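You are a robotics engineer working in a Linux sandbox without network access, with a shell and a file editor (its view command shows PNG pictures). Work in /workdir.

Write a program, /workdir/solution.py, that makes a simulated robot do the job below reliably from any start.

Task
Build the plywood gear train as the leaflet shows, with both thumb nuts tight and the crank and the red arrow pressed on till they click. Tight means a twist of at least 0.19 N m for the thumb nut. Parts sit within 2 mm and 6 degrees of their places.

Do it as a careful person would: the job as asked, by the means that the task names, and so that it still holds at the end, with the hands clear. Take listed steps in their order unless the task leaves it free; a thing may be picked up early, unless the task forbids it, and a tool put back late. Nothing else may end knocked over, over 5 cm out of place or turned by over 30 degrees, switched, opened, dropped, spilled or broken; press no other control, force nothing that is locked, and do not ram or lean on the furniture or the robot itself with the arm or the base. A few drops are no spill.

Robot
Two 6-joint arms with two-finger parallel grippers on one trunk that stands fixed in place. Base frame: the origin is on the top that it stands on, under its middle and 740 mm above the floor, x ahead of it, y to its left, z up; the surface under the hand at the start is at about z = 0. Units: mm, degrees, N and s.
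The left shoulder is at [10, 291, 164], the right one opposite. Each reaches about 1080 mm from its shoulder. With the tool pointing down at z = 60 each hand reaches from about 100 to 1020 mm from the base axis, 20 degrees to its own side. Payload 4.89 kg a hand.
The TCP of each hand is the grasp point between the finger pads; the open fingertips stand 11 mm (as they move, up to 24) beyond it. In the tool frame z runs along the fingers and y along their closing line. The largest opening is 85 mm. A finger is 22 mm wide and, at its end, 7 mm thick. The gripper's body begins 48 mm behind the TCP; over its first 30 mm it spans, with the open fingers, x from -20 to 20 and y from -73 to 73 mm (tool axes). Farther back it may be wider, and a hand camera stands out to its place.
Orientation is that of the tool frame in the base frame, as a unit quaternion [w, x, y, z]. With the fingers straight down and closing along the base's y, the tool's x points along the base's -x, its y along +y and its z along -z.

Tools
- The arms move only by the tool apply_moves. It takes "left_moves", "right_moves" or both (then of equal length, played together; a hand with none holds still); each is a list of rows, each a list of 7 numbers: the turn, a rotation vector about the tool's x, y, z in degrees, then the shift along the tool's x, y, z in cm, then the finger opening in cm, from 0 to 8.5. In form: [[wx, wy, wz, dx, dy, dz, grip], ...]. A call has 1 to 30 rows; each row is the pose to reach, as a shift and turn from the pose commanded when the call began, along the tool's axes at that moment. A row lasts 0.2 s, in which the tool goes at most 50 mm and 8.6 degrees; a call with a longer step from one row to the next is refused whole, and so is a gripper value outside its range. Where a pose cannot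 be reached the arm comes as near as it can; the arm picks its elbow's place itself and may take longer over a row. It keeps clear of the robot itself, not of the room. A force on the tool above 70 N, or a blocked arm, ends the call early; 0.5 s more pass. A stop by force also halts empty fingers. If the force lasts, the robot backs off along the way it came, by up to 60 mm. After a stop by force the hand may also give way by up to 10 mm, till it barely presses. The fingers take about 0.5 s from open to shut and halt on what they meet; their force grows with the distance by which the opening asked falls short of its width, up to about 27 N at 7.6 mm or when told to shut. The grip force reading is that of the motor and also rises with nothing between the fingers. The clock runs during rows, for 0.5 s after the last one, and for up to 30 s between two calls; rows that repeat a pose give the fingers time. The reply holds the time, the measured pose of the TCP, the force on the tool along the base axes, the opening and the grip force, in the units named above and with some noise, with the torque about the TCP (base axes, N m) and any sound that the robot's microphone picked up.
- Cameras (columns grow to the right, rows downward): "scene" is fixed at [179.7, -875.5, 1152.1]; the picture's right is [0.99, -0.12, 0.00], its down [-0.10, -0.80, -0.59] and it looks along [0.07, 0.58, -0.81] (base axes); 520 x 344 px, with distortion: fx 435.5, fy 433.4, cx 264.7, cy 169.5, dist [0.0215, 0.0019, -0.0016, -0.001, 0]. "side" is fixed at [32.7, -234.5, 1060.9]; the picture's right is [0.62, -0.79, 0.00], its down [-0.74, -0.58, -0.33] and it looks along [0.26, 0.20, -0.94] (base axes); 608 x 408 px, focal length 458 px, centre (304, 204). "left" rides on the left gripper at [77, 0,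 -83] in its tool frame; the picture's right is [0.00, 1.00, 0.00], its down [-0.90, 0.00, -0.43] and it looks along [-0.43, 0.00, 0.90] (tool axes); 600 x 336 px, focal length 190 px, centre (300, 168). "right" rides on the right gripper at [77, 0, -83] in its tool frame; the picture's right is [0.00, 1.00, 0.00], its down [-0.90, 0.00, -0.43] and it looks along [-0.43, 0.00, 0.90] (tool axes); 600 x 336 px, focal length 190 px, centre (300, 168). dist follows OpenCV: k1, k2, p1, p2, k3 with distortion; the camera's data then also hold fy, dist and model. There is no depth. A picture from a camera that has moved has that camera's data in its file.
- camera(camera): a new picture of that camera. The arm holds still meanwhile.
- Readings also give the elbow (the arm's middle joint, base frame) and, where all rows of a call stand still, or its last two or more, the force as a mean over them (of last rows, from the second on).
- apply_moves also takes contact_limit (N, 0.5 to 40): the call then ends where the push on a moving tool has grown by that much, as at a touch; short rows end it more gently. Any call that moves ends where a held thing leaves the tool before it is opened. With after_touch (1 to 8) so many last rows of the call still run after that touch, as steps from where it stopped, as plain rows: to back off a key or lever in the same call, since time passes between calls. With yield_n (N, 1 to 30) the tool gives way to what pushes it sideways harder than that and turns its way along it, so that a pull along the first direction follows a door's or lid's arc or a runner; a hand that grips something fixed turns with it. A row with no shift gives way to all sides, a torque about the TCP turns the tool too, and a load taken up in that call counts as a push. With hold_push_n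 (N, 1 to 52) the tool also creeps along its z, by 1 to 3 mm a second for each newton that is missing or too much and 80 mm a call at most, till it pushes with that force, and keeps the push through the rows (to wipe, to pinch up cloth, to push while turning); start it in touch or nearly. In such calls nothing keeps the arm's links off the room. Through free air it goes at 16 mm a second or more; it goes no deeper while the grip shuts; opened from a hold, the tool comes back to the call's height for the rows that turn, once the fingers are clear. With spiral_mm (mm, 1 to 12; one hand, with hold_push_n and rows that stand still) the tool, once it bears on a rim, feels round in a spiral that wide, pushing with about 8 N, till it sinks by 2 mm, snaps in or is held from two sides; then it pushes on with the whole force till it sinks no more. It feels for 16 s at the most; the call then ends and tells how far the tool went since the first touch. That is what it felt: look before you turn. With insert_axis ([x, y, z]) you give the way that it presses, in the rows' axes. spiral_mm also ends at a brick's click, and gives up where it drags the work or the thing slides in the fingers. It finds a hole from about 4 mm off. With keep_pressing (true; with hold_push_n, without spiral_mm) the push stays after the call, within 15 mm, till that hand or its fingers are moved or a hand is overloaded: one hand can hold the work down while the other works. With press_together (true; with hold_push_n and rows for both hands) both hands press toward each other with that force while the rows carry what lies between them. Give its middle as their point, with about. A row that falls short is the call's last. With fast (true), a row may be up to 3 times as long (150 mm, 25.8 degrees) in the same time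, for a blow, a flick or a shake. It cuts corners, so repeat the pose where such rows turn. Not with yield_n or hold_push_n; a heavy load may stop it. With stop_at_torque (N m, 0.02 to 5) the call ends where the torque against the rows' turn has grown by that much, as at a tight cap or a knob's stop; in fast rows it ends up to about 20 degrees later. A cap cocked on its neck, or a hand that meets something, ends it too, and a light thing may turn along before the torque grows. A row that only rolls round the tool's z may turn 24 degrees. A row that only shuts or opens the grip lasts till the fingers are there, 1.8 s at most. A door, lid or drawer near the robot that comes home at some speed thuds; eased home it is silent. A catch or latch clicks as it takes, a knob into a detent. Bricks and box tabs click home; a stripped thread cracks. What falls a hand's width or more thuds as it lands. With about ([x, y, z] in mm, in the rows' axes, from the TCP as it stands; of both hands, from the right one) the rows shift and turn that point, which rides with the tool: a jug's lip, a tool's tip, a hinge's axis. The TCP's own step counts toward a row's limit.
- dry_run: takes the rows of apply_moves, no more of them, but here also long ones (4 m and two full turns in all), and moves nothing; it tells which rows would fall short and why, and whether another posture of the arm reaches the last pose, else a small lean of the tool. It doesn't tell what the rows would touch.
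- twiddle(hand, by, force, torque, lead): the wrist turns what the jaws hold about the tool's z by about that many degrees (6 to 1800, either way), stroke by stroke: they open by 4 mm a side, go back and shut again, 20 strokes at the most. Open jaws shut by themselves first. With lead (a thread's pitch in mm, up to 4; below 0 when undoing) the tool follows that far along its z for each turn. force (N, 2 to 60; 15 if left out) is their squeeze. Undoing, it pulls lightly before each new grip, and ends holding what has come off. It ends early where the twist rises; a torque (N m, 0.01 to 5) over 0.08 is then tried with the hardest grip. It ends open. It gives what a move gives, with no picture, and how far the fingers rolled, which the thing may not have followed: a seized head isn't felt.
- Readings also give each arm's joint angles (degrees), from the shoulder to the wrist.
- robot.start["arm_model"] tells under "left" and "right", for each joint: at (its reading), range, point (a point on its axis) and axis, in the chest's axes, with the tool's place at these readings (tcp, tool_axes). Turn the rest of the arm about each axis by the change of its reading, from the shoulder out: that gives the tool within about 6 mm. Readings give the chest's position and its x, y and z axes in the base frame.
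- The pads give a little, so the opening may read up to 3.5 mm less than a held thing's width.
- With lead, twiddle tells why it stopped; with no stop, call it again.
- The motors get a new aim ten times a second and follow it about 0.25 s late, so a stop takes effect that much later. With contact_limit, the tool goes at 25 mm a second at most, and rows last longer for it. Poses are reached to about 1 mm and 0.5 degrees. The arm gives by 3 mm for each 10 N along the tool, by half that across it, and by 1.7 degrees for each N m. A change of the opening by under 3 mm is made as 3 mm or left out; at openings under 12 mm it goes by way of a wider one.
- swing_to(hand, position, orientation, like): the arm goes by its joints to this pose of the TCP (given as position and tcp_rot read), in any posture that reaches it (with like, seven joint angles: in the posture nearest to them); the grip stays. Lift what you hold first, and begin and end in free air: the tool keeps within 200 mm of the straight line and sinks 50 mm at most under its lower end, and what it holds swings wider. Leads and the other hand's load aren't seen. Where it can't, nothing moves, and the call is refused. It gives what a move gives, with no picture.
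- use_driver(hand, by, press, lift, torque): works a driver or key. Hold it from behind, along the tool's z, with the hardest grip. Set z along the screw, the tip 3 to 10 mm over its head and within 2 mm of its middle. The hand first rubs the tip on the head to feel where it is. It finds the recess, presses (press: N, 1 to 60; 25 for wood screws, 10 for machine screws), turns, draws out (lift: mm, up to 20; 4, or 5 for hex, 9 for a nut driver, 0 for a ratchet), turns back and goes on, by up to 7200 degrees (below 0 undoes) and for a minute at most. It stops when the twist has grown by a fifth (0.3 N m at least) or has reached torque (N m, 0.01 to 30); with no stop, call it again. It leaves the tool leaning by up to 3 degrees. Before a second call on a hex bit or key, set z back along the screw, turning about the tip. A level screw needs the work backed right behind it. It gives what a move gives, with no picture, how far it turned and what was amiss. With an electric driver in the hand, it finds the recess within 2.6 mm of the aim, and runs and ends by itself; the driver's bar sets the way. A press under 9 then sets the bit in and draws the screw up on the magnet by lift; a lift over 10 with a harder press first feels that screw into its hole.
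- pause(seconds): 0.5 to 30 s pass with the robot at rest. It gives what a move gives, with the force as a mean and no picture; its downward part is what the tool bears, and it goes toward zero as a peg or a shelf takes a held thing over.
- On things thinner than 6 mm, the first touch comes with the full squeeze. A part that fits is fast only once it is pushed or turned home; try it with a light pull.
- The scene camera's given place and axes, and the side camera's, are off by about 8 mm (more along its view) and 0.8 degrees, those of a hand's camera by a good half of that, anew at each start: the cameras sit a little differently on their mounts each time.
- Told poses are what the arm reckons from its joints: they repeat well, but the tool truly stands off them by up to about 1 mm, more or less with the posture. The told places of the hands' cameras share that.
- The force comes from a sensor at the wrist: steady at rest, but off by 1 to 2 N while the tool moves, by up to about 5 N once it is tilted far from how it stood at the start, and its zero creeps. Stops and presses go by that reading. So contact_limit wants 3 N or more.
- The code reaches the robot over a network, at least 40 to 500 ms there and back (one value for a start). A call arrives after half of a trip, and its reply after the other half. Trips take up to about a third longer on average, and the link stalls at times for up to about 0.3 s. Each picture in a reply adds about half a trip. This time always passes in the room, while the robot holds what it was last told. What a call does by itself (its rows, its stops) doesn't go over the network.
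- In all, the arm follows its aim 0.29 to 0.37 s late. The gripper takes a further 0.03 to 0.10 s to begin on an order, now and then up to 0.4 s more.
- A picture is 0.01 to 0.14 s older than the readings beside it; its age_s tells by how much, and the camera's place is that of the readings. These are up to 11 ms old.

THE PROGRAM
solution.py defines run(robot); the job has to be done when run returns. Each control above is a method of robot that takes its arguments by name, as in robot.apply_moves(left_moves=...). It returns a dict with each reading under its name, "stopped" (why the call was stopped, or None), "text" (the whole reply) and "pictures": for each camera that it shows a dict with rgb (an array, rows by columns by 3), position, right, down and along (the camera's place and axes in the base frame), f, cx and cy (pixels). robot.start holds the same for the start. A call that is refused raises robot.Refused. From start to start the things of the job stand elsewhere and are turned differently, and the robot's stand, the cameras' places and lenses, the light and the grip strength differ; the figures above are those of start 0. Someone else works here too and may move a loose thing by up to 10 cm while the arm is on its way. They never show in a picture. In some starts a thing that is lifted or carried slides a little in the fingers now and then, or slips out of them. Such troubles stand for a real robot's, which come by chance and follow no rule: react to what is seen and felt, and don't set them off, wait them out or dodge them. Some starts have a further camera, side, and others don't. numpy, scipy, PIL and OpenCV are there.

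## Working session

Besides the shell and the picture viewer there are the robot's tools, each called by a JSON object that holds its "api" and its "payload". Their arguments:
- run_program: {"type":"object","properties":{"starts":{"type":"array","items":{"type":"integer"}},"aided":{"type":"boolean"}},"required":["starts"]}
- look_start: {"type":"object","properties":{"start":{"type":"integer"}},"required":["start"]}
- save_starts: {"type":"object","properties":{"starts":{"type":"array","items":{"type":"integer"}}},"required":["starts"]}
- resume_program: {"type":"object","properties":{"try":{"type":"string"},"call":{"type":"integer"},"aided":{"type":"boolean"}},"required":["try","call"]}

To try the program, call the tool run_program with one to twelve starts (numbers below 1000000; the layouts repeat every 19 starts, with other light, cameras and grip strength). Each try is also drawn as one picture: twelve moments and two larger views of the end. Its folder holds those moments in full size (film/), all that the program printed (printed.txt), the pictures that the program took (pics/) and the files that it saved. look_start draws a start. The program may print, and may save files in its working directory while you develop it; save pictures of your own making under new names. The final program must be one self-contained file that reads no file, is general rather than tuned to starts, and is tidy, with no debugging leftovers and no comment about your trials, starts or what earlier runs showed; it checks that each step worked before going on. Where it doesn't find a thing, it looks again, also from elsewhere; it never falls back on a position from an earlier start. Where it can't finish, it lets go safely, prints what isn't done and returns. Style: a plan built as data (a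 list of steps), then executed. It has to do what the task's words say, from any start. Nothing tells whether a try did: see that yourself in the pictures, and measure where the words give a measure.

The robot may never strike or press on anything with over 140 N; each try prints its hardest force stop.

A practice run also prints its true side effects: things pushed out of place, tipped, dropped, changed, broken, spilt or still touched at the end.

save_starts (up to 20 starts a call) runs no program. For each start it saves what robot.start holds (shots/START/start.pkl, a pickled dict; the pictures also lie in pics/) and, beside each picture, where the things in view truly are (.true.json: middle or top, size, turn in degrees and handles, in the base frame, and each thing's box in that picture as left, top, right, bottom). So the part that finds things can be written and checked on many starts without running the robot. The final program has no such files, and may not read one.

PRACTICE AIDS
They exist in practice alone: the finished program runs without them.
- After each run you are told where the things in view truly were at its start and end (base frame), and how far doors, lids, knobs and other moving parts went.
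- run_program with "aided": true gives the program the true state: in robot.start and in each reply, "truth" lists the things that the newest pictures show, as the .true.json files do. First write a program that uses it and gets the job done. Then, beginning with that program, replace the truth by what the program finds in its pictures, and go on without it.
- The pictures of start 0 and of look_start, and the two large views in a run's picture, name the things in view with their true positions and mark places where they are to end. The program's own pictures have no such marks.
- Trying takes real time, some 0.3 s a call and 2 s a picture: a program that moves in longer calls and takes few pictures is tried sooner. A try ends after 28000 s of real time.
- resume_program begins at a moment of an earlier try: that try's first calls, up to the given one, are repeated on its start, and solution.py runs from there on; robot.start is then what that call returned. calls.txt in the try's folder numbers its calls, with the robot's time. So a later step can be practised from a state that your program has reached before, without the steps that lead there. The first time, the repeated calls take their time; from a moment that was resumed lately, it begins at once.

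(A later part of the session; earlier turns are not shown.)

```bash
cd /workdir && wc -l src/*.py && ls dev runs && cat src/a_geometry.py src/b_shapes.py
```

```text
  163 src/a_geometry.py
  336 src/b_shapes.py
  174 src/c_arm.py
  217 src/d_vision.py
  181 src/d_vision2.py
  169 src/e_rig.py
  215 src/f_bench.py
  199 src/g_grasps.py
  306 src/h_skills.py
   39 src/i_plan.py
 1999 total
dev:
build.py
c1.py
c2.py
c3.py
c4.py
c5.py
c6.py
c7.py
c8.py
c9.py
colours.pkl
crops.py
d1.py
data.py
ex_base.py
f1.py
fake.py
k1.py
k2.py
leaf.py
log.sh
m1.py
m2.py
m3.py
m4.py
mk.py
mounts.pkl
p1.py
poses.pkl
r1.py
rv.py
shape0.py
spy.py
t1.py
t2.py
truths.py
up.py

runs:
002_start5
003_start0
004_start0
004_start10
005_start10
006_start0
006_start14
006_start4
006_start5
006_start6
006_start7
007_start19
007_start20
007_start21
007_start22
007_start23
007_start24
007_start25
007_start26
007_start27
007_start28
008_start19
008_start20
008_start22
008_start24
008_start25
008_start26
008_start28
008_start30
008_start31
008_start34
009_start23
010_start23
011_start23
012_start21
012_start23
012_start29
012_start32
012_start35
012_start37
013_start23
013_start29
013_start37
import contextlib
import functools
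import itertools
import math
from dataclasses import dataclass

import cv2
import numpy as np
from scipy.spatial.transform import Rotation

# ----------------------------------------------------------------------------
# Geometry. Lengths are in mm, angles in degrees, poses are 4 x 4 matrices.
# ----------------------------------------------------------------------------

X, Y, Z = np.eye(3)


def unit(v):
    v = np.asarray(v, float)
    return v / (np.linalg.norm(v, axis=-1, keepdims=True) + 1e-12)


def norm(v):
    return float(np.linalg.norm(v))


def wrap(angle, period=360.0):
    return (angle + period / 2) % period - period / 2


def heading(v):
    return math.degrees(math.atan2(v[1], v[0]))


def toward(angle):
    return np.array([math.cos(math.radians(angle)), math.sin(math.radians(angle)), 0.0])


def between(a, b):
    return math.degrees(math.acos(np.clip(unit(a) @ unit(b), -1, 1)))


def shift(*offset):
    pose = np.eye(4)
    pose[:3, 3] = np.ravel(offset)
    return pose


def turn(vector):
    """The pose turned by a rotation vector."""
    pose = np.eye(4)
    pose[:3, :3] = cv2.Rodrigues(np.radians(np.asarray(vector, float)))[0]
    return pose


def turn_of(pose):
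    return Rotation.from_matrix(pose[:3, :3]).as_rotvec(degrees=True)


def about(point, vector):
    return shift(point) @ turn(vector) @ shift(-np.asarray(point))


def nudge(six):
    """A pose from three shifts and a rotation vector."""
    pose = turn(six[3:])
    pose[:3, 3] = six[:3]
    return pose


def flat(x, y, z, yaw):
    return nudge([x, y, z, 0, 0, yaw])


def frame(x, y, z, origin):
    """The rigid pose nearest to these axes."""
    pose = shift(origin)
    left, _, right = np.linalg.svd(np.column_stack([x, y, z]))
    pose[:3, :3] = left @ right
    return pose


def rigid(pose):
    return frame(*pose[:3].T)


def inverse(pose):
    back = np.eye(4)
    back[:3, :3] = pose[:3, :3].T
    back[:3, 3] = -pose[:3, :3].T @ pose[:3, 3]
    return back


def apply(pose, points):
    return np.asarray(points, float) @ pose[:3, :3].T + pose[:3, 3]


def yaw_of(pose):
    return heading(pose[:3, 0])


def tilt_of(pose):
    return between(pose[:3, 2], Z)


def off_level(pose):
    """The tilt from upright or from upside down."""
    return abs(wrap(tilt_of(pose), 180))


def aligning(a, b):
    """The rotation vector of the shortest turn from direction a to direction b."""
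    axis = np.cross(a, b)
    if norm(axis) < 1e-6:
        axis = np.cross(a, X if abs(a[0]) < 0.9 else Y)
    return unit(axis) * between(a, b)


@dataclass
class Solid:
    """A box, or a cylinder along z, given by its middle pose and its half sizes."""
    pose: np.ndarray
    half: np.ndarray
    round: bool = False

    def moved(self, pose):
        return Solid(pose @ self.pose, self.half, self.round)

    def distance(self, points):
        x, y, z = (np.abs(points @ axis - self.pose[:3, 3] @ axis) for axis in self.pose[:3, :3].T)
        beyond = [np.sqrt(x * x + y * y) - self.half[0]] if self.round else [x - self.half[0], y - self.half[1]]
        beyond.append(z - self.half[2])
        outside = np.sqrt(sum(np.maximum(part, 0) ** 2 for part in beyond))
        return outside + np.minimum(functools.reduce(np.maximum, beyond), 0)

    def corners(self, grow):
        """Points whose hull is the solid, grown a little, in its own frame."""
        ring = [toward(a)[:2] for a in range(0, 360, 30)] if self.round else itertools.product((-1, 1), repeat=2)
        return np.array([(x, y, z) for x, y in ring for z in (-1, 1)]) * (self.half + grow)

    def hides(self, eye, points, grow):
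        """Which points lie behind this solid, seen from the eye."""
        origin = (eye - self.pose[:3, 3]) @ self.pose[:3, :3]
        ray = (points - eye) @ self.pose[:3, :3] + 1e-9
        half = self.half + grow
        a, b = (-half - origin) / ray, (half - origin) / ray
        enter, leave = np.minimum(a, b).max(1), np.maximum(a, b).min(1)
        if self.round:
            square = (ray[:, :2] ** 2).sum(1)
            middle = -(ray[:, :2] @ origin[:2]) / square
            chord = middle ** 2 - (origin[:2] @ origin[:2] - half[0] ** 2) / square
            reach = np.where(chord > 0, np.sqrt(np.abs(chord)), -1.0)
            enter, leave = np.maximum(enter, middle - reach), np.minimum(leave, middle + reach)
        return (enter < leave) & (enter < 1) & (leave > 0)


def box(x0, x1, y0, y1, z0, z1):
    low, high = np.array([x0, y0, z0], float), np.array([x1, y1, z1], float)
    return Solid(shift((low + high) / 2), np.abs(high - low) / 2)


def cylinder(radius, z0, z1, x=0.0, y=0.0):
    return Solid(shift(x, y, (z0 + z1) / 2), np.array([radius, radius, (z1 - z0) / 2], float), True)


# ----------------------------------------------------------------------------
# The kit. A part's frame lies on its underside, on its axis; the base's x runs
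# away from the end that its white arrow points to.
# ----------------------------------------------------------------------------

PLATE_TOP = 20.0
WASHER_TOP = 21.8
BRIDGE_SEAT = 56.0
NUT_SEAT = 62.0
SHOULDER = 79.8
SQUARE_TOP = 90.8
BOARD_TOP = 16.0
CRADLE_TOP = 25.0
AXLES = (-63.9, -21.3, 21.3, 63.9)
AXLE_TOPS = (46.0, 62.0, 62.0, 58.5)
POSTS = (-111.9, 111.9)
POST_TOP = 74.0
PAINTS = {      # log(red / green) and log(blue / green) of a pale and a deep shade, and the spread round them
    "red": ((0.62, -0.1), (1.3, -0.2), 0.22), "blue": ((-0.3, 0.3), (-0.6, 0.6), 0.2),
    "yellow": ((0.08, -0.7), (0.27, -1.3), 0.22), "brass": ((-0.03, -0.47), (0.22, -1.1), 0.23),
    "green": ((-0.38, -0.33), (-0.55, -0.5), 0.12), "brown": ((0.28, -0.25), (0.42, -0.48), 0.11),
    "wood": ((0.01, -0.15), (0.16, -0.32), 0.1), "black": ((-0.04, -0.02), (0.03, 0), 0.15),
    "white": ((0, 0), (0.05, -0.08), 0.1), "grey": ((0, 0), (0.01, -0.01), 0.09),
    "paper": ((0.02, -0.04), (0.2, -0.3), 0.14), "mat": ((-0.18, -0.08), (-0.31, -0.14), 0.09),
}


def circle(radius, x=0.0, y=0.0, corners=24):
    angle = np.arange(corners) * 2 * np.pi / corners
    return np.column_stack([x + radius * np.cos(angle), y + radius * np.sin(angle)])


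def oblong(hx, hy, corner=0.0):
    return np.array([(sx * (hx - corner), sy * (hy - corner)) + corner * toward(start + a)[:2]
                     for sx, sy, start in ((1, 1, 0), (-1, 1, 90), (-1, -1, 180), (1, -1, 270))
                     for a in ((0, 30, 60, 90) if corner else (0,))])


def cog(teeth, flank, phase):
    """A wheel's outline; the flank lists (radius, half width) from a tooth's root to its tip."""
    tooth = [(r, -w) for r, w in flank] + flank[::-1]
    return np.array([r * toward(phase + k * 360 / teeth + math.degrees(math.asin(w / r)))[:2]
                     for k in range(teeth) for r, w in tooth])


SMALL_WHEEL = cog(10, [(11.4, 2.2), (15.0, 2.2), (17.5, 0.65)], 0)
BIG_WHEEL = cog(18, [(23.3, 2.65), (27.0, 2.15), (29.45, 0.68)], 10)


def cosines(eyes, points, normals):
    """How squarely each eye looks at each point's face."""
    squares = (eyes ** 2).sum(1)[:, None] - 2 * eyes @ points.T + (points ** 2).sum(1)
    return (eyes @ normals.T - (points * normals).sum(1)) / np.sqrt(squares + 1e-6)


class Shape:
    """What a camera can see of a thing: sharp edges, round walls, painted spots, and its bulk."""

    def __init__(self, spacing=2.0):
        self.spacing = spacing
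        self.edges = np.zeros((0, 13))
        self.walls = np.zeros((0, 5))
        self.spots = {}
        self.solids = []

    def line(self, a, b, face, other):
        """An edge, seen where one of the two faces that meet at it is."""
        a, b = np.asarray(a, float), np.asarray(b, float)
        count = max(1, round(norm(b - a) / self.spacing))
        rows = [np.r_[a + (b - a) * (k + 0.5) / count, unit(b - a), face, other, norm(b - a) / count]
                for k in range(count)]
        self.edges = np.vstack([self.edges, rows])

    def rim(self, outline, z, face=Z, walled=False, closed=True):
        corners = np.column_stack([outline, np.full(len(outline), z)])
        for a, b in zip(corners, np.roll(corners, -1, 0) if closed else corners[1:]):
            self.line(a, b, face, np.cross(unit(b - a), Z) if walled else face)

    def wall(self, radius, z0, z1, x=0.0, y=0.0):
        """A round wall, whose outline depends on the eye."""
        count = max(2, round((z1 - z0) / self.spacing))
        rows = [(x, y, z0 + (z1 - z0) * (k + 0.5) / count, radius, (z1 - z0) / count) for k in range(count)]
        self.walls = np.vstack([self.walls, rows])

    def paint(self, colour, points, normals, area):
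        rows = np.column_stack([points, np.broadcast_to(normals, np.shape(points)),
                                np.full(len(points), area / len(points))])
        self.spots[colour] = np.vstack([self.spots.get(colour, np.zeros((0, 7))), rows])

    def paint_ring(self, colour, inner, outer, z, face=Z, y=0.0):
        k = np.arange(24)
        radius = np.sqrt(inner ** 2 + (outer ** 2 - inner ** 2) * (k + 0.5) / len(k))
        points = np.column_stack([radius * np.cos(2.4 * k), y + radius * np.sin(2.4 * k), np.full(len(k), z)])
        self.paint(colour, points, face, np.pi * (outer ** 2 - inner ** 2))

    def paint_wall(self, colour, radius, z0, z1, y=0.0):
        k = np.arange(24)
        normals = np.column_stack([np.cos(2.4 * k), np.sin(2.4 * k), np.zeros(len(k))])
        points = normals * radius + np.outer(z0 + (z1 - z0) * (k + 0.5) / len(k), Z) + y * Y
        self.paint(colour, points, normals, 2 * np.pi * radius * (z1 - z0))

    def paint_patch(self, colour, xs, ys, z, face=Z):
        points = [(x, y, z) for x in np.linspace(*xs) for y in np.linspace(*ys)]
        self.paint(colour, np.array(points), face, (xs[1] - xs[0]) * (ys[1] - ys[0]))

    def drum(self, colour, radius, height, hole, chamfer=0.0):
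        self.wall(radius, chamfer, height - chamfer)
        self.paint_wall(colour, radius, 0, height)
        self.solids.append(cylinder(radius, 0, height))
        for z, face in ((0, -Z), (height, Z)):
            self.rim(circle(radius), z - chamfer * face[2], face, walled=True)
            self.rim(hole, z, face)
            self.paint_ring(colour, norm(hole[0]), radius, z, face)

    def wheel(self, colour, outline, z0, covered=3.5):
        radii = np.hypot(*outline.T)
        self.solids.append(cylinder(radii.max(), z0, z0 + 6))
        for z, face, inner in ((z0, -Z, 3.5), (z0 + 6, Z, covered)):
            self.rim(outline, z, face)
            self.paint_ring(colour, inner, radii.min() + 1.5, z, face)

    def shaft(self, shoulder, foot):
        top = shoulder + 11
        self.wall(7, foot, shoulder - 1.4)
        self.paint_wall("wood", 7, foot, shoulder)
        self.rim(circle(7, corners=16), shoulder - 1.4, walled=True)
        self.rim(oblong(3.1, 3.95), top)
        for sx, sy in itertools.product((-1, 1), repeat=2):
            self.line((4 * sx, 3.95 * sy, shoulder), (4 * sx, 3.95 * sy, top - 1), sx * X, sy * Y)
        self.solids += [cylinder(7, foot, shoulder - 1), box(-4, 4, -4, 4, shoulder - 1, top - 0.5)]

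    def outline(self, eyes, step=1):
        """For each eye in the shape's frame: edge points, their directions and their seen lengths."""
        edges = self.edges[::step]
        points, along = (np.broadcast_to(edges[:, k:k + 3], (len(eyes), len(edges), 3)) for k in (0, 3))
        facing = np.maximum(*(cosines(eyes, edges[:, :3], edges[:, k:k + 3]) for k in (6, 9)))
        parts = [(points, along, (facing > 0.12) * edges[:, 12] * step)]
        offset = eyes[:, None, :2] - self.walls[:, :2]
        radius, far = self.walls[:, 3], np.linalg.norm(offset, axis=2) + 1e-6
        for side in (-1, 1):
            angle = np.arctan2(offset[..., 1], offset[..., 0]) + side * np.arccos(np.minimum(1, radius / far))
            points = self.walls[:, :3] + radius[:, None] * np.stack([np.cos(angle), np.sin(angle), 0 * angle], 2)
            parts.append((points, np.broadcast_to(Z, points.shape), (far > 2 * radius) * self.walls[:, 4]))
        return [np.concatenate(column, 1) for column in zip(*parts)]

    def hull(self):
        """Points on the outside of the bulk."""
        points = []
        for solid in self.solids:
            hx, hy, hz = solid.half
            ring = circle(hx, corners=16) if solid.round else [
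                (x, y) for x in np.linspace(-hx, hx, 2 + int(hx / 6)) for y in (-hy, hy)]
            levels = np.linspace(-hz, hz, 2 + int(hz / 8))
            points.append(apply(solid.pose, [(x, y, z) for x, y in ring for z in levels]))
        return np.vstack(points)


def ring_shape(colour, radius, height, chamfer=0.0):
    shape = Shape()
    shape.drum(colour, radius, height, circle(3.55, corners=10), chamfer)
    return shape


def shaft_gear_shape(colour, outline, shoulder):
    shape = Shape(2.5)
    shape.wheel(colour, outline, 0, covered=7.5)
    shape.rim(circle(3.2, corners=10), 0, -Z)
    shape.shaft(shoulder, 6)
    return shape


def square_shape():
    """The end of a shaft, from its shoulder up."""
    shape = Shape(1.2)
    shape.shaft(0, -8)
    return shape


def double_gear_shape():
    shape = Shape(3.0)
    shape.wheel("wood", BIG_WHEEL, 0, covered=17)
    shape.wheel("yellow", SMALL_WHEEL, 9)
    shape.spots["yellow"] = shape.spots["yellow"][shape.spots["yellow"][:, 5] > 0]
    shape.rim(circle(3.1, corners=10), 0, -Z)
    shape.rim(circle(3.1, corners=10), 15)
    return shape


def pointer_shape(colour, outline):
    """A hub with a square hole and a flat arm that points along -y."""
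    shape = Shape()
    shape.drum(colour, 11, 12, oblong(4, 4))
    shape.edges = shape.edges[(shape.edges[:, 2] > 0) | (shape.edges[:, 1] > outline[0][1] + 0.5)]
    for z, face in ((0, -Z), (6, Z)):
        shape.rim(np.array(outline, float), z, face, walled=True, closed=False)
        shape.paint_patch(colour, (-3, 3, 2), (-27, -12, 5), z, face)
    return shape


def arrow_shape():
    shape = pointer_shape("red", [(-4, -10.2), (-4, -20), (-8, -20), (0, -33.2), (8, -20), (4, -20), (4, -10.2)])
    shape.solids += [box(-4, 4, -29, -10, 0, 6), box(-7, 7, -23, -20, 0, 6), box(-1, 1, -33, -29, 0, 6)]
    return shape


def crank_shape():
    shape = pointer_shape("brown", [(-6, -9.2), (-6, -24.6), (-7, -28), (-5, -33), (0, -35),
                                    (5, -33), (7, -28), (6, -24.6), (6, -9.2)])
    shape.wall(6, 6, 21, y=-28)
    shape.rim(circle(6, y=-28, corners=14), 21, walled=True)
    shape.paint_ring("brown", 0, 6, 22, y=-28)
    shape.paint_wall("brown", 6, 6, 22, y=-28)
    shape.solids += [box(-6, 6, -34, -10, 0, 6), cylinder(6, 6, 21.5, y=-28)]
    return shape


def bridge_shape():
    shape = Shape(3.5)
    bosses = (POSTS[0], AXLES[0], AXLES[3], POSTS[1])
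    side = [POSTS[0] * X + 14 * toward(a) for a in np.linspace(180, 308, 9)]
    for x in bosses[1:3]:
        side += [x * X + 14 * toward(a) for a in np.linspace(232, 308, 6)]
    side += [POSTS[1] * X + 14 * toward(a) for a in np.linspace(232, 360, 9)[:-1]]
    outline = np.vstack([side, -np.array(side)])[:, :2]
    for z, face in ((0, -Z), (6, Z)):
        shape.rim(outline, z, face)
        shape.paint_patch("wood", (-120, 120, 17), (-9, 9, 2), z, face)
        for x in AXLES + POSTS:
            shape.rim(circle(7.3 if x in bosses[1:3] else 3.2, x, corners=10), z, face)
    shape.solids += [box(-126, 126, -11, 11, 0, 6)] + [cylinder(14, 0, 6, x) for x in bosses]
    return shape


def base_shape():
    shape = Shape(4.0)
    shape.rim(oblong(133, 45, 8), PLATE_TOP)
    shape.solids.append(box(-133, 133, -45, 45, 0, PLATE_TOP))
    shape.paint_patch("brown", (-126, 126, 12), (-24, 38, 4), PLATE_TOP)
    shape.paint_patch("white", (-78, -46, 5), (-36, -34, 2), PLATE_TOP)
    shape.spacing = 2.5
    shape.rim(np.array([(-85.3, -35), (-71.3, -41.5), (-71.3, -37.5), (-43.8, -37.5),
                        (-43.8, -32.5), (-71.3, -32.5), (-71.3, -28.5)]), PLATE_TOP)
    for x in AXLES:
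        shape.rim(circle(6.95, x, corners=16), WASHER_TOP)
    shape.spacing = 4.0
    for x, top in zip(AXLES + POSTS, AXLE_TOPS + (POST_TOP, POST_TOP)):
        shape.wall(2.9, WASHER_TOP + 2, top - 2, x)
        shape.solids.append(cylinder(3, PLATE_TOP, top, x))
    return shape


def board_shape(hx, hy, cradle=False):
    shape = Shape(8.0)
    shape.rim(oblong(hx, hy, 6), BOARD_TOP)
    shape.paint_patch("grey", (8 - hx, hx - 8, 8), (8 - hy, hy - 8, 6), BOARD_TOP)
    shape.solids.append(box(-hx, hx, -hy, hy, 0, BOARD_TOP))
    if cradle:
        shape.solids += [box(x - 4, x + 4, 45, 79, BOARD_TOP, CRADLE_TOP + 4) for x in (-39, 39)]
    return shape


def leaflet_shape():
    """The sheet leans back along y from its lower edge, on a stand."""
    shape = Shape(10.0)
    lean = shift(0, 0, 5) @ turn([60.2, 0, 0])
    corners = apply(lean, [(-210, 0, 0), (210, 0, 0), (210, 297, 0), (-210, 297, 0)])
    for a, b in zip(corners, np.roll(corners, -1, 0)):
        shape.line(a, b, lean[:3, 2], lean[:3, 2])
    spots = [(x, y, 0) for x in np.linspace(-200, 200, 12) for y in (8, 30, 100)]
    shape.paint("paper", apply(lean, spots), Z, 400 * 50)
    around = [(x, -10, 0) for x in np.linspace(-200, 200, 12)]
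    around += [(x, y, 0) for x in (-250, -235, -220, 220, 235, 250) for y in (5, 15)]
    shape.paint("mat", np.array(around), Z, 400 * 50)
    shape.solids += [box(-210, 210, 0, 297, -4, 0).moved(lean), box(-150, 150, 70, 193, 0, 130)]
    return shape


@dataclass(eq=False)
class Kind:
    """A kind of thing: its shape, its symmetry and where the fingers take it."""
    name: str
    shape: Shape
    period: float = 360.0       # it looks the same after this turn about z; 0 if it is round
    reversible: bool = False    # it is the same upside down
    width: float = 0.0          # across the grip
    zone: tuple = (0.0, 0.0)    # the heights at which the pads may bear
    closings: tuple = tuple(range(0, 360, 15))
    yaws: tuple = ()            # of a thing that only ever stands upright, from and to

    def __post_init__(self):
        self.hull = self.shape.hull()
        self.height = self.hull[:, 2].max()
        self.middle = (self.hull.min(0) + self.hull.max(0)) / 2
        self.radius = np.linalg.norm(self.hull - self.middle, axis=1).max()
        self.colour = next(colour for colour in PAINTS if colour in self.shape.spots)
        spots = self.shape.spots[self.colour]
        self.patch = spots[:, :3]
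        self.patch_height = np.average(spots[:, 2], weights=spots[:, 6] * (0.3 + spots[:, 5]).clip(0))
        self.patch_size = 0.55 * math.sqrt(spots[:, 6] @ (0.15 + 0.85 * spots[:, 5]).clip(0))
        flips = [np.eye(4), about(self.height / 2 * Z, 180 * X)][:1 + self.reversible]
        self.twins = np.array([turn(spin * Z) @ flip for flip in flips for spin in np.arange(0, 360, self.period or 15)])


@dataclass(eq=False)
class Thing:
    """A thing on the table."""
    kind: Kind
    pose: np.ndarray

    @property
    def middle(self):
        return apply(self.pose, self.kind.middle)

    def solids(self):
        return [solid.moved(self.pose) for solid in self.kind.shape.solids]


BASE = Kind("base", base_shape(), yaws=(0, 360))
LEAFLET = Kind("leaflet", leaflet_shape(), yaws=(-115, -65))
GEAR_BOARD = Kind("gear board", board_shape(125, 90), 180, yaws=(0, 180))
BRIDGE_BOARD = Kind("bridge board", board_shape(135, 90, cradle=True), 180, yaws=(0, 180))
SHORT_SPACER = Kind("short spacer", ring_shape("green", 10, 9), 0, True, 20, (0, 9))
TALL_SPACER = Kind("tall spacer", ring_shape("white", 10, 18), 0, True, 20, (0, 18))
SLEEVE = Kind("pillar sleeve", ring_shape("black", 9, 36), 0, True, 18, (0, 36))
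NUT = Kind("thumb nut", ring_shape("brass", 12.7, 12, chamfer=0.9), 0, True, 25.5, (1, 11))
PINION = Kind("drive pinion", shaft_gear_shape("yellow", SMALL_WHEEL, 58), 180, False, 14, (8, 56))
OUTPUT_GEAR = Kind("output gear", shaft_gear_shape("blue", BIG_WHEEL, 40), 180, False, 14, (8, 38))
DOUBLE_GEAR = Kind("double gear", double_gear_shape(), 180, False, 33.7, (9, 15), tuple(range(18, 360, 36)))
BRIDGE = Kind("bridge plate", bridge_shape(), 180, True, 22.2, (0, 6), (90, 270))
CRANK = Kind("crank", crank_shape(), 360, False, 22, (0, 12))
ARROW = Kind("arrow", arrow_shape(), 360, False, 22, (0, 12))
SQUARE = Kind("square", square_shape())
TOOTH = {PINION: 36, OUTPUT_GEAR: 20}       # the turn from tooth to tooth of the gears that end in a square
GEARS = (PINION, DOUBLE_GEAR, OUTPUT_GEAR)
```

```bash
cd /workdir && cat src/c_arm.py src/e_rig.py
```

```text
# ----------------------------------------------------------------------------
# The arms: their kinematics and their bulk.
# ----------------------------------------------------------------------------

UPPER_ARM, FOREARM, ARM_OFFSET, WRIST_LINK, TOOL_LENGTH = 425.0, 392.0, 134.0, 100.0, 242.0
CAMERA_MOUNT = frame(Y, (-0.9026, 0, -0.4305), (-0.4305, 0, 0.9026), (77, 0, -83))
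OPEN = 85.0
CAUTION = 5.0       # kept between a hand and its own arm; it grows where the robot stops a hand short
HAND_BULK = np.array([(0, -69, -50, 35), (0, 69, -50, 35), (0, -44, 2, 34), (0, 44, 2, 34),
                      (88, 0, -102, 35), (-21, 0, -99, 64)], float)     # as the robot reckons it against itself


def tip_reach(opening):
    """How far the fingertips stand beyond the TCP; they swing on a link as they shut."""
    return math.sqrt(57.5 ** 2 - (opening / 2 - 5.7) ** 2) - 33.35


def pointing_down(position, camera_side, lean=0.0):
    """A tool pose with its camera toward that heading; a positive lean puts the fingers under it."""
    return shift(position) @ turn(camera_side * Z) @ turn((180 - lean) * Y) @ turn(180 * Z)


def finger_solids(opening):
    tip, y = tip_reach(opening), opening / 2
    solids = [box(-20, 20, -40, 40, -110, -48)]
    for s in (-1, 1):
        solids += [box(-11, 11, s * y, s * (y + 9), tip - 44, tip),
                   box(-18, 18, s * (y - 1), s * (y + 32), tip - 90, tip - 40)]
    return solids


def hand_balls(opening):
    """Balls (x, y, z, radius) in the tool's frame that cover the gripper and its camera."""
    tip, y = tip_reach(opening), opening / 2
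    balls = [(x, s * (y + out), tip - back, 0) for s in (-1, 1) for x in (-11, -4, 4, 11)
             for back, out in ((0, 0), (0, 7), (6, 0), (9, 8.5), (18, 0), (18, 9), (28, 9))]
    for s in (-1, 1):
        balls += [(x, s * (y + out), tip - 50, 13) for x in (-8, 8) for out in (8, 24)]
        balls += [(0, s * (y + 20), tip - 72, 25), (0, s * 52, -78, 27), (0, s * 16, -68, 25)]
    balls += [(0, 0, -115, 50), (0, 0, -160, 46), (-42, 0, -104, 34), (80, 0, -101, 30), (55, 0, -122, 22)]
    return np.array(balls, float)


def placed(poses, balls):
    """The balls in each of the poses."""
    centres = balls[:, :3] @ poses[:, :3, :3].transpose(0, 2, 1) + poses[:, None, :3, 3]
    return np.concatenate([centres, np.broadcast_to(balls[:, 3:], centres.shape[:2] + (1,))], 2)


def ball_gaps(a, b):
    """For each pose, the least gap between two sets of balls."""
    apart = np.sqrt(sum((a[:, :, None, k] - b[:, None, :, k]) ** 2 for k in range(3)))
    return (apart - a[:, :, None, 3] - b[:, None, :, 3]).min((1, 2))


def solid_gaps(balls, solids, table=True):
    """For each pose, the least gap between its balls and the table or the solids."""
    gaps = (balls[..., 2] - balls[..., 3]).min(1) if table else np.full(len(balls), np.inf)
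    centres, radii = np.ascontiguousarray(balls[..., :3]), balls[..., 3]
    low = np.array([(centres[..., k] - radii).min() for k in range(3)]) - 20
    high = np.array([(centres[..., k] + radii).max() for k in range(3)]) + 20
    for solid in solids:
        extent = np.abs(solid.pose[:3, :3]) @ solid.half
        if (solid.pose[:3, 3] + extent > low).all() and (solid.pose[:3, 3] - extent < high).all():
            gaps = np.minimum(gaps, (solid.distance(centres) - radii).min(1))
    return gaps


class Arm:
    """One arm. The sums are those of the right arm; the left one is its mirror image."""

    def __init__(self, name, start):
        model = start["arm_model"][name]
        self.name = name
        self.side = 1 if name == "left" else -1
        self.mirror = np.array([1.0, -self.side, 1.0])
        self.root = np.array(model["point"][0]) + start["chest position"]
        self.limits = np.delete(np.array(model["range"]), 2, 0) + (3, -3)
        self.home = pointing_down((330, self.root[1] + 80 * self.side, 260), 180 + 20 * self.side)
        self.front = np.array([330.0, 250 * self.side, 0])
        self.mount = CAMERA_MOUNT
        self.cast = np.zeros(2)
        self.load, self.hold, self.origin = None, np.eye(4), None
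        self.caution = CAUTION
        self.read(start)
        self.aim, self.grip = self.pose, min(OPEN, self.opening)

    def read(self, reply):
        w, x, y, z = reply[self.name + "_tcp_rot"]
        self.pose = shift(reply[self.name + "_position"])
        self.pose[:3, :3] = Rotation.from_quat([x, y, z, w]).as_matrix()
        self.opening = reply[self.name + "_width"]
        self.squeeze = reply[self.name + "_finger_force"]
        self.force = np.array(reply[self.name + "_force"])

    @property
    def facing(self):
        """The heading of the side of the hand that has the camera."""
        return heading(self.pose[:3, 0])

    def _plane(self, wrists):
        """The arm's swing, and the directions along and across its plane."""
        away = (wrists - self.root) * self.mirror
        far = np.maximum(np.hypot(away[:, 0], away[:, 1]), ARM_OFFSET)
        swing = np.arctan2(away[:, 1], away[:, 0]) - np.arcsin(ARM_OFFSET / far)
        ahead = np.column_stack([np.cos(swing), np.sin(swing), 0 * swing])
        return swing, ahead, np.cross(Z, ahead)

    def wrist_coordinates(self, poses):
        """The wrist's place, its link's slope and its last two joints, for each tool pose."""
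        wrists = poses[:, :3, 3] - TOOL_LENGTH * poses[:, :3, 2]
        _, ahead, across = self._plane(wrists)
        x, z = poses[:, :3, 0] * self.mirror, poses[:, :3, 2] * self.mirror
        link = unit(np.cross(z, across))
        angles = [np.arctan2((link * ahead).sum(1), link[:, 2]), np.arccos((z * across).sum(1).clip(-1, 1)),
                  np.arctan2((np.cross(x, link) * z).sum(1), -(link * x).sum(1))]
        return np.column_stack([wrists, *np.degrees(angles)])

    def poses_at(self, coordinates):
        _, ahead, across = self._plane(coordinates[:, :3])
        slope, bend, roll = np.radians(coordinates[:, 3:]).T[..., None]
        link = ahead * np.sin(slope) + Z * np.cos(slope)
        z = across * np.cos(bend) + np.cross(across, link) * np.sin(bend)
        x = -link * np.cos(roll) - np.cross(z, link) * np.sin(roll)
        x, z = x * self.mirror, z * self.mirror
        poses = np.tile(np.eye(4), (len(x), 1, 1))
        poses[:, :3] = np.stack([x, np.cross(z, x), z, coordinates[:, :3] + TOOL_LENGTH * z], 2)
        return poses

    def posture(self, poses):
        """Joint angles, whether they can be had, and balls that cover the links, for each pose."""
        coordinates = self.wrist_coordinates(poses)
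        swing, ahead, across = self._plane(coordinates[:, :3])
        slope = np.radians(coordinates[:, 3:4])
        link = ahead * np.sin(slope) + Z * np.cos(slope)
        wrist = (coordinates[:, :3] - self.root) * self.mirror
        end = wrist - WRIST_LINK * link - ARM_OFFSET * across
        out, up = (end * ahead).sum(1), end[:, 2]
        cosine = (out ** 2 + up ** 2 - UPPER_ARM ** 2 - FOREARM ** 2) / (2 * UPPER_ARM * FOREARM)
        bend = np.arccos(cosine.clip(-1, 1))
        lift = np.arctan2(out, up) - np.arctan2(FOREARM * np.sin(bend), UPPER_ARM + FOREARM * np.cos(bend))
        joints = np.column_stack([np.degrees([swing, lift, bend, lift + bend - slope[:, 0] + np.pi / 2]).T,
                                  coordinates[:, 4:]])
        possible = ((joints >= self.limits[:, 0]) & (joints <= self.limits[:, 1])).all(1)
        possible &= (np.abs(joints[:, 2] - 89) < 69) & (np.abs(joints[:, 4] - 90) < 38) & (out > 30)
        possible &= (joints[:, 1] > -49.5) | (np.abs(joints[:, 0] + 60.5) > 24.5)      # the elbow and the mast
        elbow = UPPER_ARM * (ahead * np.sin(lift)[:, None] + Z * np.cos(lift)[:, None])
        z = poses[:, :3, 2] * self.mirror
        balls = [(0 * end - Z * down, radius) for down, radius in ((150, 78), (105, 68), (55, 63), (0, 63))]
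        balls += [(across * y, 63) for y in (50, 100, 150)]
        balls += [(across * 138 + elbow * k, 53) for k in np.linspace(0.14, 1, 8)]
        balls += [(elbow + across * y, 60) for y in (80, 20)]
        balls += [(elbow + (end - elbow) * k + across * 7, 42) for k in np.linspace(0.15, 1, 8)]
        balls += [(end + across * y, 44) for y in (-10, 65, 130)]
        balls += [(wrist - link * 50, 42), (wrist, 46), (wrist - z * 20, 44), (wrist + z * 45, 42)]
        return joints, possible, np.stack([np.column_stack([centre * self.mirror + self.root,
                                                            np.full(len(end), radius)])
                                           for centre, radius in balls], 1)

    def balls(self):
        """The whole arm as it stands."""
        pose = self.pose[None]
        return np.concatenate([self.posture(pose)[2], placed(pose, hand_balls(self.opening)[::-1][:27])], 1)

    def reaches(self, poses, load, other, solids):
        """Which poses the arm can take while it keeps clear of itself and the other arm, and its links of the solids."""
        _, possible, links = self.posture(poses)
        hand = placed(poses, np.vstack([HAND_BULK, load[::5] + (0, 0, 0, 15)]))
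        return (possible & (ball_gaps(hand, links[:, :15]) > self.caution)
                & (ball_gaps(links[:, 26:], links[:, :13]) > 30)
                & (ball_gaps(np.concatenate([links[:, 9:], hand], 1), other) > 20)
                & (solid_gaps(links[:, 15:], solids) > 15))


# ----------------------------------------------------------------------------
# Moving the arms among the known things.
# ----------------------------------------------------------------------------

CRUISE = 125.0      # on longer ways, all of the hand and its load stays above this
NO_LOAD = np.zeros((0, 4))
MAST = [box(-110, 75, -48, 48, 0, 110), box(-300, 25, -25, 25, 100, 1000)]


class Trouble(Exception):
    """Something did not go as planned."""


def straight(start, goal, step=4.0):
    """Poses on the straight way from one pose to another, without the first."""
    way, twist = goal[:3, 3] - start[:3, 3], turn_of(inverse(start) @ goal)
    count = max(1, math.ceil(max(norm(way) / step, norm(twist) / 2.5)))
    return np.array([shift(way * k / count) @ start @ turn(twist * k / count) for k in range(1, count + 1)])


def spaced(start, poses, stride):
    """As few of the poses as make rows of at most that stride."""
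    rows, last, previous = [], start, None
    for pose in poses:
        step = inverse(last) @ pose
        if previous is not None and (norm(step[:3, 3]) > stride or norm(turn_of(step)) > 8.2):
            rows.append(previous)
            last = previous
        previous = pose
    return rows + [previous]


class Rig:
    """The robot, and what is known of the table."""

    def __init__(self, robot):
        self.robot = robot
        self.arms = [Arm(name, robot.start) for name in ("left", "right")]
        self.things = []
        self.walls = []
        self.snaps = 0

    def other(self, arm):
        return self.arms[arm is self.arms[0]]

    def solids(self, *but):
        feet = [cylinder(70, 0, 235, *arm.root[:2]) for arm in self.arms]
        return MAST + feet + self.walls + [solid for thing in self.things if thing not in but for solid in thing.solids()]

    def call(self, control, **arguments):
        try:
            reply = getattr(self.robot, control)(**arguments)
        except self.robot.Refused as refusal:
            raise Trouble(f"the robot refused a move: {refusal}")
        self.snaps += any(sound in str(reply.get("heard")) for sound in ("snap", "click"))
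        for arm in self.arms:
            arm.read(reply)
            if arm.load and arm.opening < arm.load.kind.width - 6:
                part, arm.load, arm.aim = arm.load, None, arm.pose
                part.pose = shift(*arm.pose[:2, 3], 0)
                raise Trouble(f"the {part.kind.name} slipped out of the fingers")
        return reply

    def play(self, arm, poses, **options):
        """One row for each pose. Rows count from the arm's last aim, which its readings only scatter round."""
        for first in range(0, len(poses), 30):
            goals = np.array(poses[first:first + 30])
            rows = [[*map(float, turn_of(step)), *map(float, step[:3, 3] / 10), arm.grip / 10]
                    for step in inverse(arm.aim) @ goals]
            reply = self.call("apply_moves", **{arm.name + "_moves": rows}, **options)
            aim = goals[-1]
            if reply["stopped"]:
                line = np.vstack([straight(a, b, 0.1) for a, b in zip([arm.aim, *goals], goals)])
                aim = line[np.linalg.norm(line[:, :3, 3] - arm.pose[:3, 3], axis=1).argmin()]
            miss = inverse(aim) @ arm.pose
            lost = "hold_push_n" in options or norm(miss[:3, 3]) > 2.5 or norm(turn_of(miss)) > 2
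            trust = 1 if lost else 0.4 if options else 0.15
            arm.aim = rigid(aim @ nudge(trust * np.r_[miss[:3, 3], turn_of(miss)]))
            arm.caution += 4 * ("robot's body" in reply["text"])
            if reply["stopped"]:
                break
        return reply

    def follow(self, arm, poses, stride=44.0):
        """Moves through free air. Returns whether the hand got to the last pose."""
        reply = self.play(arm, spaced(arm.aim, poses, stride))
        if reply["stopped"]:
            raise Trouble(f"the {arm.name} hand met something on its way")
        miss = inverse(arm.pose) @ poses[-1]
        return norm(miss[:3, 3]) < 8 and norm(turn_of(miss)) < 3

    def glide(self, arm, goal, stride=25.0):
        if not self.follow(arm, straight(arm.aim, goal), stride):
            raise Trouble(f"the {arm.name} hand did not arrive")

    def feel(self, arm, goal, limit, via=None):
        """Goes slowly toward the goal. Returns whether it met something on the way."""
        corners = [arm.aim, goal] if via is None else [arm.aim, via, goal]
        poses = np.vstack([straight(a, b, 3.2) for a, b in zip(corners, corners[1:])])
        return bool(self.play(arm, poses, contact_limit=limit)["stopped"])

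    def set_grip(self, arm, opening):
        arm.grip = float(np.clip(opening, 0, OPEN))
        self.play(arm, [arm.aim])

    def gaps(self, arm, poses, opening, solids, load=NO_LOAD):
        """For each pose, the room around the hand and its load; below zero where the arm can't take it."""
        gaps = solid_gaps(placed(poses, np.vstack([hand_balls(opening), load])), solids)
        return np.where(arm.reaches(poses, load, self.other(arm).balls(), solids), gaps, -1000.0)

    def routes(self, arm, goal, load):
        """Ways to the goal, the shortest first: straight; up, over and down; by the arm's front, turning there."""
        ends = np.array([arm.pose, goal])
        start, end = arm.wrist_coordinates(ends)
        hanging = np.vstack([hand_balls(arm.opening)[:56], load])[:, :3]
        lowest = min(apply(pose, hanging)[:, 2].min() for pose in ends)
        cruise = CRUISE + TOOL_LENGTH + np.linalg.norm(hanging, axis=1)[hanging[:, 2] > 0].max()
        if lowest > CRUISE or norm(goal[:2, 3] - arm.pose[:2, 3]) < 90:
            yield self.sweep(arm, [start, end], False)
        for detour, rise, curved in itertools.product((False, True), (0, 60, 130, 210), (False, True)):
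            height = max(start[2], end[2], cruise) + rise
            above = [np.r_[place[:2], height, place[3:]] for place in (start, end)]
            turning = [np.r_[arm.front[:2], place[2:]] for place in above if detour]
            yield self.sweep(arm, [start, above[0], *turning, above[1], end], curved)

    @staticmethod
    def sweep(arm, corners, curved):
        """Tool poses along wrist coordinates; a curved way keeps its distance from the arm's foot."""
        way = []
        for a, b in zip(corners, corners[1:]):
            share = np.linspace(0, 1, 2 + int(norm(b[:3] - a[:3]) / 11 + np.abs(b[3:] - a[3:]).sum() / 2))[1:, None]
            leg = a + (b - a) * share
            if curved:
                p, q = (complex(*(place[:2] - arm.root[:2])) for place in (a, b))
                arc = p * (q / p) ** share[:, 0]
                leg[:, :2] = arm.root[:2] + np.column_stack([arc.real, arc.imag])
            way.append(leg)
        return arm.poses_at(np.vstack(way))

    def route(self, arm, goal):
        """A clear way to the goal, or None."""
        load = np.pad(apply(arm.hold, arm.load.kind.hull), ((0, 0), (0, 1))) if arm.load else NO_LOAD
        solids = self.solids(arm.load)
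        here, there = self.gaps(arm, np.array([arm.pose, goal]), arm.opening, solids, load)
        if there < 0:
            return None
        for way in self.routes(arm, goal, load):
            gaps = self.gaps(arm, way, arm.opening, solids, load)
            gone, left = (np.linalg.norm(way[:, :3, 3] - pose[:3, 3], axis=1) for pose in (arm.pose, goal))
            needed = np.minimum(15, np.minimum(np.where(gone < 130, here, 15), np.where(left < 130, there, 15)) - 1)
            if (gaps >= needed).all() and gaps[-1] >= 0:
                return way
        return None

    def go(self, arm, goal):
        """Travels to the goal if there is a clear way. Returns whether the hand got there."""
        for _ in range(3):
            way = self.route(arm, goal)
            if way is None:
                break
            if self.follow(arm, way):
                return True
        return False

    def travel(self, arm, goal):
        if not self.go(arm, goal):
            raise Trouble(f"there is no clear way for the {arm.name} hand")
```

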